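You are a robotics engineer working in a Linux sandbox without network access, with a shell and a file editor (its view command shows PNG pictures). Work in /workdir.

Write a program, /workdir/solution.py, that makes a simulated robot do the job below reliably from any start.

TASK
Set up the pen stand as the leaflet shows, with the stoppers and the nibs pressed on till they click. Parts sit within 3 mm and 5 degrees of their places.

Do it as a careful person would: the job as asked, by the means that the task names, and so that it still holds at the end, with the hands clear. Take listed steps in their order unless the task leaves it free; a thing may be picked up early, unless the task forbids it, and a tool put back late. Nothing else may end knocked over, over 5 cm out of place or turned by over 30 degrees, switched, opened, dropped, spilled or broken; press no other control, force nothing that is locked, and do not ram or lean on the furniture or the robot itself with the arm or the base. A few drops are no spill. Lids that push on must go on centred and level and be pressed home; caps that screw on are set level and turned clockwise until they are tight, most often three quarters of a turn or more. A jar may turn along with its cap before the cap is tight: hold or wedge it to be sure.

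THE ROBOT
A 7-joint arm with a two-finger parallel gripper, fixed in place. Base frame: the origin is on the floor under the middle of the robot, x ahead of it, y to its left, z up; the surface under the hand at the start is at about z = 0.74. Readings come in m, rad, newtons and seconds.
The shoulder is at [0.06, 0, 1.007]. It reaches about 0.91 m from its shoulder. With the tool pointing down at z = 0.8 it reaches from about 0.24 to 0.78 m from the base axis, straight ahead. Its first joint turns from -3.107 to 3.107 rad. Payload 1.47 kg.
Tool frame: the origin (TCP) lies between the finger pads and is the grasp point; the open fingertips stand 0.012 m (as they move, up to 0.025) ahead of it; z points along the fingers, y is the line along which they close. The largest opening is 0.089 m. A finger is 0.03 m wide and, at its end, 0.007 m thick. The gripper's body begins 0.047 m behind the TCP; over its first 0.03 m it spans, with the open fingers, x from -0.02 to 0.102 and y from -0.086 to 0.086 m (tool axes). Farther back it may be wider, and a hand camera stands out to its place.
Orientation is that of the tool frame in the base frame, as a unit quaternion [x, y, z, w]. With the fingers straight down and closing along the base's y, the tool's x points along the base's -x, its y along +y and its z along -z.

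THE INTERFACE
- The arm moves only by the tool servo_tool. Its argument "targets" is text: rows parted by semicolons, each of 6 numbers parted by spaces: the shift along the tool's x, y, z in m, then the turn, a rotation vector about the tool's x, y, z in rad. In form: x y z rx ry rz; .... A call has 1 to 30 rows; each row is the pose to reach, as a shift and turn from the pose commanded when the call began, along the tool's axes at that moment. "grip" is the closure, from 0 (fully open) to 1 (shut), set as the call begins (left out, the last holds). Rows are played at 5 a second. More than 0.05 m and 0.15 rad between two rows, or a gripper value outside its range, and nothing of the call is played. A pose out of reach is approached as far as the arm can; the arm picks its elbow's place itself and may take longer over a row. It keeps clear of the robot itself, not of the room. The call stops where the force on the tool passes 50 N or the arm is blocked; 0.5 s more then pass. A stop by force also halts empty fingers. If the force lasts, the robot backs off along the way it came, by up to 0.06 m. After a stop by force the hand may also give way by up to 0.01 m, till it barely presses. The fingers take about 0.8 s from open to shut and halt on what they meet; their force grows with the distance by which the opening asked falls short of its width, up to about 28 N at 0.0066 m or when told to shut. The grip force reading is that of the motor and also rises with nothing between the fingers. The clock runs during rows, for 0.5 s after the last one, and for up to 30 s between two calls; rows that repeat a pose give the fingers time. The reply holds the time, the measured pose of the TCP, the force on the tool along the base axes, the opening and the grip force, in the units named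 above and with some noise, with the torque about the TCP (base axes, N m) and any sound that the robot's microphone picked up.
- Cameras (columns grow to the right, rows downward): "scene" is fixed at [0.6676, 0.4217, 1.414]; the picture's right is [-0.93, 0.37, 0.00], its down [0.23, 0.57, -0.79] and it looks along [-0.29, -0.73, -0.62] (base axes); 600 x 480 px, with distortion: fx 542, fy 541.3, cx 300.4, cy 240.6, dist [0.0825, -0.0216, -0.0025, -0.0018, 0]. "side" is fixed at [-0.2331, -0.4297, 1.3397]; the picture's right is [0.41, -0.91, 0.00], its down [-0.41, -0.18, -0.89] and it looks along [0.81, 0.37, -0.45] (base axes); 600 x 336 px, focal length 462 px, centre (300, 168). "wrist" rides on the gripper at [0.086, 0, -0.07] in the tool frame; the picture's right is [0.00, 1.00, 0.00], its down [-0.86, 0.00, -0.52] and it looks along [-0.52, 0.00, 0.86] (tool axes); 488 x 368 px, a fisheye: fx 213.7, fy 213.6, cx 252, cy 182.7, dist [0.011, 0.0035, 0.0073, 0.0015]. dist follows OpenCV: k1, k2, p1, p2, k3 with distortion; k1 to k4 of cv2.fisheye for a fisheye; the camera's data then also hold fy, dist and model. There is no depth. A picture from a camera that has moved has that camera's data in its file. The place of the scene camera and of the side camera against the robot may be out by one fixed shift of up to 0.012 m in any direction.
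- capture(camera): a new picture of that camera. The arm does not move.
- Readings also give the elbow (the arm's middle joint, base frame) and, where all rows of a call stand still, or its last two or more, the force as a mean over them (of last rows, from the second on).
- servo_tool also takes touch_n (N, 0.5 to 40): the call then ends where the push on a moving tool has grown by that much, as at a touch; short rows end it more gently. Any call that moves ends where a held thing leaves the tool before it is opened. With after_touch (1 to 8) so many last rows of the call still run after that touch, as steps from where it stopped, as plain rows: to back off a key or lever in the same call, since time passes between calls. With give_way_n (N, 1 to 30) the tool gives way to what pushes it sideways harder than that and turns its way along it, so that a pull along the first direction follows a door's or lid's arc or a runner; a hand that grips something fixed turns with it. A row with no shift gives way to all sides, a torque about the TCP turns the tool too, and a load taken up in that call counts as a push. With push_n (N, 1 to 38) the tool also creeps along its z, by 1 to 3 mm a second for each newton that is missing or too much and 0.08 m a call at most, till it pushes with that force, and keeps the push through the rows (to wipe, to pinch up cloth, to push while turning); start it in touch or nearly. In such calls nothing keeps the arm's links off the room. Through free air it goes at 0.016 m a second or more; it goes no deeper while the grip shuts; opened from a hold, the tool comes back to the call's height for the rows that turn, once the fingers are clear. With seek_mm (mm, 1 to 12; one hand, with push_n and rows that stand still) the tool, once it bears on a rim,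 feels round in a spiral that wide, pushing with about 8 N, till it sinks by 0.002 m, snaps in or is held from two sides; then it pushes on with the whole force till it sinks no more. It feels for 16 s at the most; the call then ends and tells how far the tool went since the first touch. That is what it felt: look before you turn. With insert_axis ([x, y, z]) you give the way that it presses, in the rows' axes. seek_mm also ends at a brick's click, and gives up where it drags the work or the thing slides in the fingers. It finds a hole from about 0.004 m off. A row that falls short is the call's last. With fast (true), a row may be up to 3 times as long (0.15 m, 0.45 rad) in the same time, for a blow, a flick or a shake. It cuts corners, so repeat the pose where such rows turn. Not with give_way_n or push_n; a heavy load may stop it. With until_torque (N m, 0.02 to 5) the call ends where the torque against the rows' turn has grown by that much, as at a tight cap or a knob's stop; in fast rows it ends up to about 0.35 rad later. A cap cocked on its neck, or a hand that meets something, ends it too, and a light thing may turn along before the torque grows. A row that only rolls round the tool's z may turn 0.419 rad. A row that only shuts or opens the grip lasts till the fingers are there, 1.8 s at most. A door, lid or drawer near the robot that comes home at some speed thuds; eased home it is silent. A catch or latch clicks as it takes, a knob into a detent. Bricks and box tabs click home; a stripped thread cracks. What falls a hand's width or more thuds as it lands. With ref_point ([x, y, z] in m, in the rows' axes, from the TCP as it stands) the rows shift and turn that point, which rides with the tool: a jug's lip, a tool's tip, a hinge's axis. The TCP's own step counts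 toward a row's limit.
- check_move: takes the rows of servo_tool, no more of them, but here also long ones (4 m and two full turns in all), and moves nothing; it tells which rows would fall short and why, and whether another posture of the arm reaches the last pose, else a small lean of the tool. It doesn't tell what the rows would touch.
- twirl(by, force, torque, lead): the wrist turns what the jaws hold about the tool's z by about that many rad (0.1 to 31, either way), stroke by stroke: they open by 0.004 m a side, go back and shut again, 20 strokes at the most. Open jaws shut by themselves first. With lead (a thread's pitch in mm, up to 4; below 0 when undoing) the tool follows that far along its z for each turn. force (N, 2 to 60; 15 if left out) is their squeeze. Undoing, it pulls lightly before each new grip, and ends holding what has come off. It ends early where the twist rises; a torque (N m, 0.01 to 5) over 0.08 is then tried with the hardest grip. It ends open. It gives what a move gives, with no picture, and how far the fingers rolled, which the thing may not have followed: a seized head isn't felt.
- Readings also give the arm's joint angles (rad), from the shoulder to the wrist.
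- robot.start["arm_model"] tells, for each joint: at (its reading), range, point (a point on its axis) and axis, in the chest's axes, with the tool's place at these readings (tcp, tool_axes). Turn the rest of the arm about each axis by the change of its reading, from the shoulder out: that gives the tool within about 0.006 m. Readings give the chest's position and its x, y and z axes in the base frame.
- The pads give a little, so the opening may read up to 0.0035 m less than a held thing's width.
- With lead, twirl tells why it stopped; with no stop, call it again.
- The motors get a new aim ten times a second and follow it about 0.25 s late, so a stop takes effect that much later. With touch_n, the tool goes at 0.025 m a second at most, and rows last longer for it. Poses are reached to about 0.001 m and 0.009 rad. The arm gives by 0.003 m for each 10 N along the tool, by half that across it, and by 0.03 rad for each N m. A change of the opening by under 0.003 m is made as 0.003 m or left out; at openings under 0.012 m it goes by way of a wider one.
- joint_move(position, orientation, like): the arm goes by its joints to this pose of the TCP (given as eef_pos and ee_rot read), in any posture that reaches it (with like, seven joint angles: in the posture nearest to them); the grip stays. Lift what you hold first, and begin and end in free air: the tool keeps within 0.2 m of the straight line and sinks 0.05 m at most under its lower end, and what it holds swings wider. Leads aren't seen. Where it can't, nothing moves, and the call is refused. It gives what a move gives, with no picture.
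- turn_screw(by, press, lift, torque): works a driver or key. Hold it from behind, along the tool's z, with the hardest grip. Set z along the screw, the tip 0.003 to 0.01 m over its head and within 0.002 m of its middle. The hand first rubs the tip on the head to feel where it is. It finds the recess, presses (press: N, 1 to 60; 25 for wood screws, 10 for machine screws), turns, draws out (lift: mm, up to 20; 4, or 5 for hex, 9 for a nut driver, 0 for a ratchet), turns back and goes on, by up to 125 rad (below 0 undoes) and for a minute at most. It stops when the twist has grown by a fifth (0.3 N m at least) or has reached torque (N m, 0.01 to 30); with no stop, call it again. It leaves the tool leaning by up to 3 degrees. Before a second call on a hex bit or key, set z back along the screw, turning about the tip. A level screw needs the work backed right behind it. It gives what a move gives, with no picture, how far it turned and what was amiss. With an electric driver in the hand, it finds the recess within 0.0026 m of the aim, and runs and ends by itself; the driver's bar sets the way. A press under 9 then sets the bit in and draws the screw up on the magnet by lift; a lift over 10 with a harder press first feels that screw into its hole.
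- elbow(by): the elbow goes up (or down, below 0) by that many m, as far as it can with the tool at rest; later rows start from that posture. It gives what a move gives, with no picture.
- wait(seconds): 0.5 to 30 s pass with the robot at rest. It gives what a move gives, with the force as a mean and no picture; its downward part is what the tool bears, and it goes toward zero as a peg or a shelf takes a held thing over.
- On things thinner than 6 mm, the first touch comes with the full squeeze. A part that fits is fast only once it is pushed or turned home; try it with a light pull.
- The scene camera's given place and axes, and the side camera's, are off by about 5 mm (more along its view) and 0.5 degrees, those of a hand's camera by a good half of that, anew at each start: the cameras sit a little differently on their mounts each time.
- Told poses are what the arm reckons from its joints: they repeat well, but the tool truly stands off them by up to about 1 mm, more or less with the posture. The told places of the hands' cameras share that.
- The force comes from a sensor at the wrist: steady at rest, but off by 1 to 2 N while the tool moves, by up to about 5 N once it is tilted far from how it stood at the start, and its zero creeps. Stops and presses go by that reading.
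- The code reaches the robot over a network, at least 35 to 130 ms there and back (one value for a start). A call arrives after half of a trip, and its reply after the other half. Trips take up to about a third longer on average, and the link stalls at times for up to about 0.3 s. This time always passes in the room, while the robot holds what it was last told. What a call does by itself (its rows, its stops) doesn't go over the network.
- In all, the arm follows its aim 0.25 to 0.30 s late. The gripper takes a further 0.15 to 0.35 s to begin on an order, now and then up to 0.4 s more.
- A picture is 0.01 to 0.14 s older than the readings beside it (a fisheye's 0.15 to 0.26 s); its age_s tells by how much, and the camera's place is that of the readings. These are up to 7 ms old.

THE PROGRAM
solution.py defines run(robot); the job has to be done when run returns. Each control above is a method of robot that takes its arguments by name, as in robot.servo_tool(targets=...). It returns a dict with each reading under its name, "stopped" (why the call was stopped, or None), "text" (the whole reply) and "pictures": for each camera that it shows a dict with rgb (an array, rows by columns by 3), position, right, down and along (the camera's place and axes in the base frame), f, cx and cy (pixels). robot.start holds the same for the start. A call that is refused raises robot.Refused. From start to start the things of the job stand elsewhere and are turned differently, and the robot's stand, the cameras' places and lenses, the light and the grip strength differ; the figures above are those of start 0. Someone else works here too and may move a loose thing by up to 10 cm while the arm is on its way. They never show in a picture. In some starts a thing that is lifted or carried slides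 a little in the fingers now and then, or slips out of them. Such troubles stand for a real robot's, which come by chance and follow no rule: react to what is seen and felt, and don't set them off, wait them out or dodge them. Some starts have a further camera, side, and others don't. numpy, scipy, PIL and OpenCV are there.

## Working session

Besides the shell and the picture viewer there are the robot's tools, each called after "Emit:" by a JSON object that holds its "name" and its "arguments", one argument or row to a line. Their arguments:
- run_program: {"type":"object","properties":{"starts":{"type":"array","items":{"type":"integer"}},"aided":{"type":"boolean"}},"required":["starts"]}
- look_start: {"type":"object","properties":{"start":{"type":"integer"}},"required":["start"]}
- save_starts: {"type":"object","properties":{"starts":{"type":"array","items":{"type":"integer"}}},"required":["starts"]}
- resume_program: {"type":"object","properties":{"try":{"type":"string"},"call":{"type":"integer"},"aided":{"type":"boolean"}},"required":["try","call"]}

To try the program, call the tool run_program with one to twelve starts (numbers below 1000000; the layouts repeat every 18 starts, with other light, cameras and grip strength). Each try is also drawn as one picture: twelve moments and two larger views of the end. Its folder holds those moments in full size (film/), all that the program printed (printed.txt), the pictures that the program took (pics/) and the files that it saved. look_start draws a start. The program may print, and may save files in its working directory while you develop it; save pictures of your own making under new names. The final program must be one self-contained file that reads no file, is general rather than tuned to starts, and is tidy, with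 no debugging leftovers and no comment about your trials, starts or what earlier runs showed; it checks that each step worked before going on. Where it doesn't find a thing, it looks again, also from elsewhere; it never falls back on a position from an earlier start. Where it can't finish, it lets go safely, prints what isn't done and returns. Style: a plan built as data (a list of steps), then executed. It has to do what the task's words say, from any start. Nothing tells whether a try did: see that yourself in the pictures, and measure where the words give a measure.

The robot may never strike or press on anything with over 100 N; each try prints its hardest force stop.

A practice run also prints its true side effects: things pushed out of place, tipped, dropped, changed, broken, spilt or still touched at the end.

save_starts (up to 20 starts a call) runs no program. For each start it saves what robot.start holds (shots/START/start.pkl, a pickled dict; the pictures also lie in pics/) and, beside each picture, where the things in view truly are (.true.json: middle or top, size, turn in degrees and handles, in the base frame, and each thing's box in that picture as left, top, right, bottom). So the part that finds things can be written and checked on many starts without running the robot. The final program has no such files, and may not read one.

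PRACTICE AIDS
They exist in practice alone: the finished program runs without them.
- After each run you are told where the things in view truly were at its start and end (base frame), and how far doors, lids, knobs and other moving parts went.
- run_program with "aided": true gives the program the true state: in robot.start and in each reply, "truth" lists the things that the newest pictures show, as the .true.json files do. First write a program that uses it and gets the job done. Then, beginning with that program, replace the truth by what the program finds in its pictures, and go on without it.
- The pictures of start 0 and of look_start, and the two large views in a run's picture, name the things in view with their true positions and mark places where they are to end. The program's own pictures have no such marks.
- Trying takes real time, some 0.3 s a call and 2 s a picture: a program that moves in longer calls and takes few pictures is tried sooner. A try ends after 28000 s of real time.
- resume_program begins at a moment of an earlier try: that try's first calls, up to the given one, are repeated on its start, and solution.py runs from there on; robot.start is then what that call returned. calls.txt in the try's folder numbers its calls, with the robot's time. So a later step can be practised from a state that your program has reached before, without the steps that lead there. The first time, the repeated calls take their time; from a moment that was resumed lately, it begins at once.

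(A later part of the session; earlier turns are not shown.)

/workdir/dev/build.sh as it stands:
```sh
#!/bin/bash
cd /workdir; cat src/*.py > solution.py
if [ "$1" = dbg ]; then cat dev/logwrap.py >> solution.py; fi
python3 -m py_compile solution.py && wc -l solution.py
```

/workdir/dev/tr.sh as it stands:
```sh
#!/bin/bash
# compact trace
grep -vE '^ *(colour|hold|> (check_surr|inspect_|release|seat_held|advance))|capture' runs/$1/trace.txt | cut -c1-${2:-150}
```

```bash
cd /workdir && cat > /tmp/b.py <<'E'
import re,glob,numpy as np
E=[]
for f in sorted(glob.glob('runs/02[4-7]*/trace.txt')):
    for k,l in enumerate(l for l in open(f) if l.startswith(' block@')):
        m=re.search(r'h(-?\d+) \[err\(([-\d. ]+)\) t\d+ y(-?\d+)',l)
        if m:
            e=np.array(m[2].split(),float); a=np.radians(float(m[3])); al=e[0]*-np.sin(a)+e[1]*np.cos(a); ac=e[0]*np.cos(a)+e[1]*np.sin(a); dy=(float(m[1])-float(m[3])+90)%180-90
            E.append((al,ac,dy))
            if abs(al)>2.5 or abs(ac)>2 or abs(dy)>1.5: print(f.split('/')[1],k,'along %.1f across %.1f yaw %.0f'%(al,ac,dy))
print(len(E),np.percentile(np.abs(E),[50,90],axis=0))
E
python3 /tmp/b.py
```

```text
115 [[0.39819384 0.2        0.        ]
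 [0.76832265 0.80982561 0.        ]]
```

```bash
cd /workdir && sed -i "s/^SEAT_DROPS = .*/SEAT_DROPS = []/" dev/logwrap.py && dev/build.sh dbg
```

```text
1953 solution.py
```

Emit:
{"name": "run_program", "arguments": {
  "starts": [204,205,206,207,208,209,210,211,212,213,214,215],
  "aided": true
}}

```text
start 204: the program ran to its end; ended at 412 s after 260 calls; force stops 0; side effects: none; picture: runs/028_start204/film.png
truly, at the start (base frame, m): slate stand base middle [0.625, -0.122, 0.779], turned -144.0 degrees; china inkwell middle [0.44, 0.026, 0.76], turned -139.0 degrees; black pen holder middle [0.492, -0.198, 0.82], turned 47.0 degrees; china inkwell middle [0.72, -0.018, 0.766], turned 47.0 degrees; red pen holder middle [0.529, -0.232, 0.82], turned 47.0 degrees; brass stopper middle [0.782, -0.052, 0.756], turned 140.0 degrees; gilt nib middle [0.419, -0.13, 0.799], turned -133.0 degrees; brass stopper middle [0.539, -0.028, 0.764], turned 78.0 degrees; gilt nib middle [0.455, -0.164, 0.799], turned -133.0 degrees; brown desk board middle [0.568, -0.071, 0.745], turned -133.0 degrees
truly, at the end (base frame, m): slate stand base middle [0.625, -0.122, 0.779], turned -144.0 degrees; china inkwell middle [0.591, -0.127, 0.776], turned -14.0 degrees; black pen holder middle [0.694, -0.109, 0.838], turned 61.0 degrees; china inkwell middle [0.639, -0.091, 0.776], turned 38.0 degrees; red pen holder middle [0.591, -0.184, 0.838], turned 56.0 degrees; brass stopper middle [0.591, -0.127, 0.8], turned -14.0 degrees; gilt nib middle [0.591, -0.184, 0.913], turned -143.0 degrees; brass stopper middle [0.639, -0.091, 0.8], turned 71.0 degrees; gilt nib middle [0.694, -0.109, 0.913], turned -145.0 degrees; brown desk board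 middle [0.568, -0.071, 0.745], turned -133.0 degrees; nib block middle [0.474, -0.181, 0.768], turned -133.0 degrees
The pen stand is set up.

start 205: the program ran to its end; ended at 607 s after 354 calls; force stops 0; side effects: none; picture: runs/028_start205/film.png
truly, at the start (base frame, m): slate stand base middle [0.634, 0.353, 0.779], turned -82.0 degrees; china inkwell middle [0.762, 0.308, 0.761], turned 93.0 degrees; black pen holder middle [0.649, 0.209, 0.82], turned 98.0 degrees; china inkwell middle [0.75, 0.485, 0.761], turned -66.0 degrees; red pen holder middle [0.698, 0.216, 0.82], turned 98.0 degrees; brass stopper middle [0.609, 0.504, 0.764], turned -161.0 degrees; gilt nib middle [0.55, 0.195, 0.799], turned -82.0 degrees; brass stopper middle [0.522, 0.315, 0.764], turned -76.0 degrees; gilt nib middle [0.599, 0.202, 0.799], turned -82.0 degrees; nib block middle [0.624, 0.206, 0.768], turned -82.0 degrees
truly, at the end (base frame, m): slate stand base middle [0.633, 0.353, 0.779], turned -82.0 degrees; china inkwell middle [0.613, 0.38, 0.776], turned 84.0 degrees; black pen holder middle [0.654, 0.421, 0.838], turned 113.0 degrees; china inkwell middle [0.621, 0.321, 0.776], turned -86.0 degrees; red pen holder middle [0.672, 0.294, 0.838], turned 107.0 degrees; brass stopper middle [0.621, 0.321, 0.8], turned -174.0 degrees; gilt nib middle [0.672, 0.294, 0.913], turned -82.0 degrees; brass stopper middle [0.613, 0.38, 0.8], turned -74.0 degrees; gilt nib middle [0.654, 0.421, 0.913], turned -82.0 degrees; nib block middle [0.624, 0.206, 0.768], turned -82.0 degrees; brown desk board middle [0.599, 0.348, 0.745], turned -82.0 degrees
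Looking again: the inkwell did not stay as it was put down
Looking again: the inkwell is no longer between the fingers
The pen stand is set up.

start 206: the program ran to its end; ended at 494 s after 298 calls; force stops 0; side effects: none; picture: runs/028_start206/film.png
truly, at the start (base frame, m): slate stand base middle [0.611, 0.213, 0.779], turned -91.0 degrees; china inkwell middle [0.59, 0.338, 0.766], turned 166.0 degrees; black pen holder middle [0.604, 0.068, 0.82], turned 89.0 degrees; china inkwell middle [0.687, 0.346, 0.766], turned -174.0 degrees; red pen holder middle [0.654, 0.067, 0.82], turned 89.0 degrees; brass stopper middle [0.416, 0.359, 0.751], turned 24.0 degrees; gilt nib middle [0.504, 0.07, 0.799], turned -91.0 degrees; brass stopper middle [0.475, 0.155, 0.764], turned -19.0 degrees; gilt nib middle [0.554, 0.069, 0.799], turned -91.0 degrees; nib block middle [0.579, 0.069, 0.768], turned -91.0 degrees
truly, at the end (base frame, m): slate stand base middle [0.61, 0.213, 0.779], turned -91.0 degrees; china inkwell middle [0.595, 0.243, 0.776], turned 154.0 degrees; black pen holder middle [0.641, 0.277, 0.838], turned 104.0 degrees; china inkwell middle [0.593, 0.183, 0.776], turned -165.0 degrees; red pen holder middle [0.639, 0.149, 0.838], turned 99.0 degrees; brass stopper middle [0.593, 0.183, 0.8], turned -145.0 degrees; gilt nib middle [0.639, 0.149, 0.913], turned -91.0 degrees; brass stopper middle [0.595, 0.243, 0.8], turned -19.0 degrees; gilt nib middle [0.641, 0.277, 0.913], turned -91.0 degrees; nib block middle [0.578, 0.069, 0.768], turned -91.0 degrees; brown desk board middle [0.575, 0.214, 0.745], turned -91.0 degrees
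Looking again: the stopper is no longer between the fingers
The pen stand is set up.

start 207: the program ran to its end; ended at 399 s after 239 calls; force stops 0; side effects: none; picture: runs/028_start207/film.png
truly, at the start (base frame, m): slate stand base middle [0.652, 0.112, 0.779], turned -179.0 degrees; china inkwell middle [0.446, 0.227, 0.76], turned 105.0 degrees; black pen holder middle [0.653, 0.002, 0.82], turned 92.0 degrees; china inkwell middle [0.598, 0.316, 0.766], turned 18.0 degrees; red pen holder middle [0.703, 0.004, 0.82], turned 92.0 degrees; brass stopper middle [0.502, 0.142, 0.764], turned -51.0 degrees; gilt nib middle [0.553, 0.0, 0.799], turned -88.0 degrees; brass stopper middle [0.621, 0.235, 0.764], turned 27.0 degrees; gilt nib middle [0.603, 0.001, 0.799], turned -88.0 degrees; nib block middle [0.628, 0.002, 0.768], turned -88.0 degrees; clear pane middle [0.605, -0.495, 0.777], turned -90.0 degrees
truly, at the end (base frame, m): slate stand base middle [0.653, 0.112, 0.779], turned -179.0 degrees; china inkwell middle [0.622, 0.127, 0.776], turned -164.0 degrees; black pen holder middle [0.717, 0.082, 0.838], turned 95.0 degrees; china inkwell middle [0.682, 0.128, 0.776], turned -1.0 degrees; red pen holder middle [0.588, 0.081, 0.838], turned 100.0 degrees; brass stopper middle [0.622, 0.127, 0.8], turned -59.0 degrees; gilt nib middle [0.588, 0.081, 0.913], turned 179.0 degrees; brass stopper middle [0.682, 0.127, 0.8], turned 14.0 degrees; gilt nib middle [0.717, 0.082, 0.913], turned 179.0 degrees; nib block middle [0.628, 0.002, 0.768], turned -88.0 degrees; brown desk board middle [0.618, 0.147, 0.745], turned -88.0 degrees
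The pen stand is set up.

start 208: the program ran to its end; ended at 414 s after 262 calls; force stops 0; side effects: none; picture: runs/028_start208/film.png
truly, at the start (base frame, m): slate stand base middle [0.548, 0.205, 0.779], turned -90.0 degrees; china inkwell middle [0.485, 0.369, 0.766], turned -132.0 degrees; black pen holder middle [0.543, 0.06, 0.82], turned 90.0 degrees; china inkwell middle [0.676, 0.359, 0.76], turned -130.0 degrees; red pen holder middle [0.593, 0.06, 0.82], turned 90.0 degrees; brass stopper middle [0.642, 0.252, 0.764], turned 172.0 degrees; gilt nib middle [0.443, 0.06, 0.799], turned -90.0 degrees; brass stopper middle [0.425, 0.24, 0.764], turned -75.0 degrees; gilt nib middle [0.493, 0.06, 0.799], turned -90.0 degrees; nib block middle [0.518, 0.06, 0.768], turned -90.0 degrees; brown desk board middle [0.513, 0.205, 0.745], turned -90.0 degrees
truly, at the end (base frame, m): slate stand base middle [0.548, 0.205, 0.779], turned -90.0 degrees; china inkwell middle [0.532, 0.235, 0.776], turned -146.0 degrees; black pen holder middle [0.578, 0.269, 0.838], turned 114.0 degrees; china inkwell middle [0.532, 0.175, 0.776], turned 175.0 degrees; red pen holder middle [0.578, 0.141, 0.838], turned 99.0 degrees; brass stopper middle [0.532, 0.175, 0.8], turned 164.0 degrees; gilt nib middle [0.578, 0.141, 0.913], turned -90.0 degrees; brass stopper middle [0.532, 0.235, 0.8], turned -82.0 degrees; gilt nib middle [0.578, 0.269, 0.913], turned -90.0 degrees; nib block middle [0.518, 0.06, 0.768], turned -90.0 degrees; brown desk board middle [0.513, 0.205, 0.745], turned -90.0 degrees; leaflet middle [0.808, 0.212, 0.873], turned -86.0 degrees
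The pen stand is set up.

start 209: the program ran to its end; ended at 469 s after 273 calls; force stops 0; side effects: none; picture: runs/028_start209/film.png
truly, at the start (base frame, m): slate stand base middle [0.577, 0.197, 0.779], turned 6.0 degrees; china inkwell middle [0.583, 0.379, 0.766], turned -68.0 degrees; black pen holder middle [0.548, 0.078, 0.82], turned 91.0 degrees; china inkwell middle [0.351, 0.21, 0.76], turned 102.0 degrees; red pen holder middle [0.598, 0.079, 0.82], turned 91.0 degrees; brass stopper middle [0.346, 0.373, 0.752], turned -73.0 degrees; gilt nib middle [0.448, 0.077, 0.799], turned -89.0 degrees; brass stopper middle [0.457, 0.318, 0.764], turned -115.0 degrees; gilt nib middle [0.498, 0.078, 0.799], turned -89.0 degrees; nib block middle [0.523, 0.078, 0.768], turned -89.0 degrees; clear pane middle [0.505, -0.395, 0.777], turned -90.0 degrees
truly, at the end (base frame, m): slate stand base middle [0.577, 0.197, 0.779], turned 6.0 degrees; china inkwell middle [0.549, 0.177, 0.776], turned -83.0 degrees; black pen holder middle [0.51, 0.219, 0.838], turned 107.0 degrees; china inkwell middle [0.608, 0.184, 0.776], turned 138.0 degrees; red pen holder middle [0.637, 0.234, 0.838], turned 102.0 degrees; brass stopper middle [0.608, 0.184, 0.8], turned 146.0 degrees; gilt nib middle [0.637, 0.234, 0.913], turned 9.0 degrees; brass stopper middle [0.549, 0.177, 0.8], turned -137.0 degrees; gilt nib middle [0.51, 0.219, 0.913], turned 6.0 degrees; nib block middle [0.522, 0.078, 0.768], turned -89.0 degrees; brown desk board middle [0.517, 0.223, 0.745], turned -89.0 degrees
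The pen stand is set up.

start 210: the program ran to its end; ended at 407 s after 256 calls; force stops 0; side effects: none; picture: runs/028_start210/film.png
truly, at the start (base frame, m): slate stand base middle [0.639, 0.213, 0.779], turned -100.0 degrees; china inkwell middle [0.641, 0.377, 0.766], turned -96.0 degrees; black pen holder middle [0.609, 0.071, 0.82], turned 80.0 degrees; china inkwell middle [0.744, 0.342, 0.766], turned 174.0 degrees; red pen holder middle [0.658, 0.062, 0.82], turned 80.0 degrees; brass stopper middle [0.459, 0.376, 0.752], turned -75.0 degrees; gilt nib middle [0.51, 0.088, 0.799], turned -100.0 degrees; brass stopper middle [0.511, 0.163, 0.764], turned 104.0 degrees; gilt nib middle [0.559, 0.079, 0.799], turned -100.0 degrees; brown desk board middle [0.604, 0.219, 0.745], turned -100.0 degrees; nib block middle [0.584, 0.075, 0.768], turned -100.0 degrees
truly, at the end (base frame, m): slate stand base middle [0.638, 0.213, 0.779], turned -100.0 degrees; china inkwell middle [0.627, 0.245, 0.776], turned -108.0 degrees; black pen holder middle [0.679, 0.27, 0.838], turned 99.0 degrees; china inkwell middle [0.617, 0.186, 0.776], turned -160.0 degrees; red pen holder middle [0.656, 0.145, 0.838], turned 90.0 degrees; brass stopper middle [0.617, 0.186, 0.8], turned -120.0 degrees; gilt nib middle [0.656, 0.145, 0.913], turned -99.0 degrees; brass stopper middle [0.627, 0.245, 0.8], turned 106.0 degrees; gilt nib middle [0.679, 0.27, 0.913], turned -101.0 degrees; nib block middle [0.584, 0.075, 0.768], turned -100.0 degrees; brown desk board middle [0.604, 0.219, 0.745], turned -100.0 degrees
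The pen stand is set up.

start 211: the program ran to its end; ended at 408 s after 251 calls; force stops 0; side effects: none; picture: runs/028_start211/film.png
truly, at the start (base frame, m): slate stand base middle [0.494, 0.218, 0.779], turned -83.0 degrees; china inkwell middle [0.348, 0.354, 0.766], turned 104.0 degrees; black pen holder middle [0.508, 0.074, 0.82], turned 97.0 degrees; china inkwell middle [0.441, 0.372, 0.766], turned 10.0 degrees; red pen holder middle [0.557, 0.08, 0.82], turned 97.0 degrees; brass stopper middle [0.291, 0.192, 0.752], turned 103.0 degrees; gilt nib middle [0.408, 0.061, 0.799], turned -83.0 degrees; brass stopper middle [0.398, 0.267, 0.764], turned -142.0 degrees; gilt nib middle [0.458, 0.067, 0.799], turned -83.0 degrees; clear pane middle [0.455, -0.445, 0.777], turned -90.0 degrees; clear pane middle [0.497, -0.445, 0.777], turned -90.0 degrees; clear pane middle [0.539, -0.445, 0.777], turned -90.0 degrees; backing board middle [0.58, -0.445, 0.777], turned -90.0 degrees
truly, at the end (base frame, m): slate stand base middle [0.494, 0.218, 0.779], turned -83.0 degrees; china inkwell middle [0.481, 0.186, 0.776], turned 105.0 degrees; black pen holder middle [0.515, 0.285, 0.838], turned 123.0 degrees; china inkwell middle [0.473, 0.246, 0.776], turned -3.0 degrees; red pen holder middle [0.531, 0.159, 0.838], turned 107.0 degrees; brass stopper middle [0.481, 0.186, 0.8], turned 71.0 degrees; gilt nib middle [0.531, 0.159, 0.913], turned -83.0 degrees; brass stopper middle [0.473, 0.246, 0.8], turned -150.0 degrees; gilt nib middle [0.515, 0.285, 0.913], turned -82.0 degrees; nib block middle [0.483, 0.07, 0.768], turned -83.0 degrees; brown desk board middle [0.459, 0.214, 0.745], turned -83.0 degrees; leaflet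 middle [0.774, 0.279, 0.873], turned -88.0 degrees
The pen stand is set up.

start 212: the program ran to its end; ended at 585 s after 324 calls; force stops 0; side effects: none; picture: runs/028_start212/film.png
truly, at the start (base frame, m): slate stand base middle [0.598, 0.158, 0.779], turned -90.0 degrees; china inkwell middle [0.724, 0.257, 0.76], turned -52.0 degrees; black pen holder middle [0.592, 0.013, 0.82], turned 90.0 degrees; china inkwell middle [0.389, 0.157, 0.76], turned -104.0 degrees; red pen holder middle [0.642, 0.013, 0.82], turned 90.0 degrees; brass stopper middle [0.496, 0.313, 0.764], turned 72.0 degrees; gilt nib middle [0.492, 0.014, 0.799], turned -90.0 degrees; brass stopper middle [0.494, 0.106, 0.764], turned -149.0 degrees; gilt nib middle [0.542, 0.013, 0.799], turned -90.0 degrees; brown desk board middle [0.563, 0.158, 0.745], turned -90.0 degrees; nib block middle [0.567, 0.013, 0.768], turned -90.0 degrees
truly, at the end (base frame, m): slate stand base middle [0.598, 0.158, 0.779], turned -90.0 degrees; china inkwell middle [0.581, 0.128, 0.776], turned 78.0 degrees; black pen holder middle [0.628, 0.222, 0.838], turned 110.0 degrees; china inkwell middle [0.582, 0.188, 0.776], turned 86.0 degrees; red pen holder middle [0.628, 0.093, 0.838], turned 100.0 degrees; brass stopper middle [0.581, 0.128, 0.8], turned 57.0 degrees; gilt nib middle [0.628, 0.093, 0.913], turned -92.0 degrees; brass stopper middle [0.582, 0.188, 0.8], turned -145.0 degrees; gilt nib middle [0.628, 0.222, 0.913], turned -91.0 degrees; nib block middle [0.567, 0.013, 0.768], turned -90.0 degrees; brown desk board middle [0.563, 0.158, 0.745], turned -90.0 degrees
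Looking again: the inkwell is no longer between the fingers
Looking again: the stopper is no longer between the fingers
The pen stand is set up.

start 213: the program ran to its end; ended at 413 s after 246 calls; force stops 0; side effects: none; picture: runs/028_start213/film.png
truly, at the start (base frame, m): slate stand base middle [0.595, 0.221, 0.779], turned -93.0 degrees; china inkwell middle [0.386, 0.202, 0.761], turned -93.0 degrees; black pen holder middle [0.582, 0.077, 0.82], turned 87.0 degrees; china inkwell middle [0.689, 0.345, 0.766], turned 121.0 degrees; red pen holder middle [0.632, 0.074, 0.82], turned 87.0 degrees; brass stopper middle [0.457, 0.34, 0.764], turned -177.0 degrees; gilt nib middle [0.482, 0.082, 0.799], turned -93.0 degrees; brass stopper middle [0.495, 0.244, 0.764], turned -29.0 degrees; gilt nib middle [0.532, 0.079, 0.799], turned -93.0 degrees; nib block middle [0.557, 0.078, 0.768], turned -93.0 degrees; clear pane middle [0.555, -0.445, 0.777], turned -90.0 degrees; clear pane middle [0.597, -0.445, 0.777], turned -90.0 degrees; clear pane middle [0.639, -0.445, 0.777], turned -90.0 degrees
truly, at the end (base frame, m): slate stand base middle [0.595, 0.221, 0.779], turned -93.0 degrees; china inkwell middle [0.577, 0.191, 0.776], turned -174.0 degrees; black pen holder middle [0.628, 0.283, 0.838], turned 107.0 degrees; china inkwell middle [0.58, 0.251, 0.776], turned 118.0 degrees; red pen holder middle [0.621, 0.155, 0.838], turned 97.0 degrees; brass stopper middle [0.577, 0.191, 0.8], turned 162.0 degrees; gilt nib middle [0.621, 0.155, 0.913], turned -94.0 degrees; brass stopper middle [0.58, 0.251, 0.8], turned -30.0 degrees; gilt nib middle [0.628, 0.283, 0.913], turned -93.0 degrees; nib block middle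 [0.557, 0.078, 0.768], turned -93.0 degrees; brown desk board middle [0.56, 0.223, 0.745], turned -93.0 degrees
The pen stand is set up.

start 214: the program ran to its end; ended at 504 s after 292 calls; force stops 0; side effects: none; picture: runs/028_start214/film.png
truly, at the start (base frame, m): slate stand base middle [0.648, 0.178, 0.779], turned -86.0 degrees; china inkwell middle [0.624, 0.321, 0.766], turned 71.0 degrees; black pen holder middle [0.653, 0.033, 0.82], turned 94.0 degrees; china inkwell middle [0.766, 0.3, 0.76], turned -85.0 degrees; red pen holder middle [0.703, 0.036, 0.82], turned 94.0 degrees; brass stopper middle [0.486, -0.038, 0.755], turned -90.0 degrees; gilt nib middle [0.553, 0.026, 0.799], turned -86.0 degrees; brass stopper middle [0.515, 0.119, 0.764], turned -161.0 degrees; gilt nib middle [0.603, 0.029, 0.799], turned -86.0 degrees; nib block middle [0.628, 0.031, 0.768], turned -86.0 degrees; brown desk board middle [0.613, 0.175, 0.745], turned -86.0 degrees
truly, at the end (base frame, m): slate stand base middle [0.648, 0.178, 0.779], turned -86.0 degrees; china inkwell middle [0.629, 0.206, 0.776], turned 61.0 degrees; black pen holder middle [0.673, 0.243, 0.838], turned 109.0 degrees; china inkwell middle [0.633, 0.147, 0.776], turned 25.0 degrees; red pen holder middle [0.682, 0.116, 0.838], turned 98.0 degrees; brass stopper middle [0.633, 0.147, 0.8], turned 121.0 degrees; gilt nib middle [0.682, 0.116, 0.913], turned -87.0 degrees; brass stopper middle [0.629, 0.206, 0.8], turned -156.0 degrees; gilt nib middle [0.673, 0.243, 0.913], turned -87.0 degrees; nib block middle [0.628, 0.031, 0.768], turned -86.0 degrees; brown desk board middle [0.613, 0.175, 0.745], turned -86.0 degrees
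Looking again: the inkwell did not stay as it was put down
The pen stand is set up.

start 215: the program ran to its end; ended at 463 s after 274 calls; force stops 0; side effects: none; picture: runs/028_start215/film.png
truly, at the start (base frame, m): slate stand base middle [0.69, 0.273, 0.778], turned 180.0 degrees; china inkwell middle [0.446, 0.321, 0.761], turned 75.0 degrees; black pen holder middle [0.655, 0.098, 0.82], turned 94.0 degrees; china inkwell middle [0.68, 0.387, 0.766], turned 94.0 degrees; red pen holder middle [0.705, 0.101, 0.82], turned 94.0 degrees; brass stopper middle [0.699, 0.176, 0.764], turned 66.0 degrees; gilt nib middle [0.555, 0.091, 0.799], turned -86.0 degrees; brass stopper middle [0.559, 0.296, 0.764], turned 2.0 degrees; gilt nib middle [0.605, 0.094, 0.799], turned -86.0 degrees; nib block middle [0.63, 0.096, 0.768], turned -86.0 degrees; brown desk board middle [0.615, 0.24, 0.745], turned -86.0 degrees
truly, at the end (base frame, m): slate stand base middle [0.691, 0.272, 0.778], turned 180.0 degrees; china inkwell middle [0.661, 0.288, 0.776], turned 36.0 degrees; black pen holder middle [0.756, 0.242, 0.836], turned 99.0 degrees; china inkwell middle [0.721, 0.288, 0.775], turned 43.0 degrees; red pen holder middle [0.628, 0.243, 0.839], turned 104.0 degrees; brass stopper middle [0.721, 0.288, 0.798], turned 72.0 degrees; gilt nib middle [0.629, 0.243, 0.913], turned 179.0 degrees; brass stopper middle [0.661, 0.288, 0.8], turned -27.0 degrees; gilt nib middle [0.757, 0.242, 0.911], turned -180.0 degrees; nib block middle [0.63, 0.096, 0.768], turned -86.0 degrees; brown desk board middle [0.615, 0.24, 0.745], turned -86.0 degrees
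Looking again: the inkwell is not where it was
The pen stand is set up.
```

```bash
cd /workdir; ls; ls runs | tail -15; wc -l src/*.py; cat dev/around.sh; cat dev/build.sh
```

```text
__pycache__
dev
pics
runs
shots
solution.py
src
start0
027_start183
027_start185
027_start201
028_start204
028_start205
028_start206
028_start207
028_start208
028_start209
028_start210
028_start211
028_start212
028_start213
028_start214
028_start215
  356 src/10_shapes.py
  176 src/20_view.py
  377 src/25_find.py
  115 src/27_scene.py
  147 src/30_arm.py
  230 src/40_plan.py
  425 src/50_job.py
 1826 total
#!/bin/bash
# lines before the k-th trouble
dev/tr.sh $1 ${4:-150} > /tmp/tr.txt; n=$(grep -n '^> recover' /tmp/tr.txt | sed -n "${2}p" | cut -d: -f1); sed -n "$((n>$3?n-$3:1)),${n}p" /tmp/tr.txt | grep -vE '^  +! '
#!/bin/bash
cd /workdir; cat src/*.py > solution.py
if [ "$1" = dbg ]; then cat dev/logwrap.py >> solution.py; fi
python3 -m py_compile solution.py && wc -l solution.py
```

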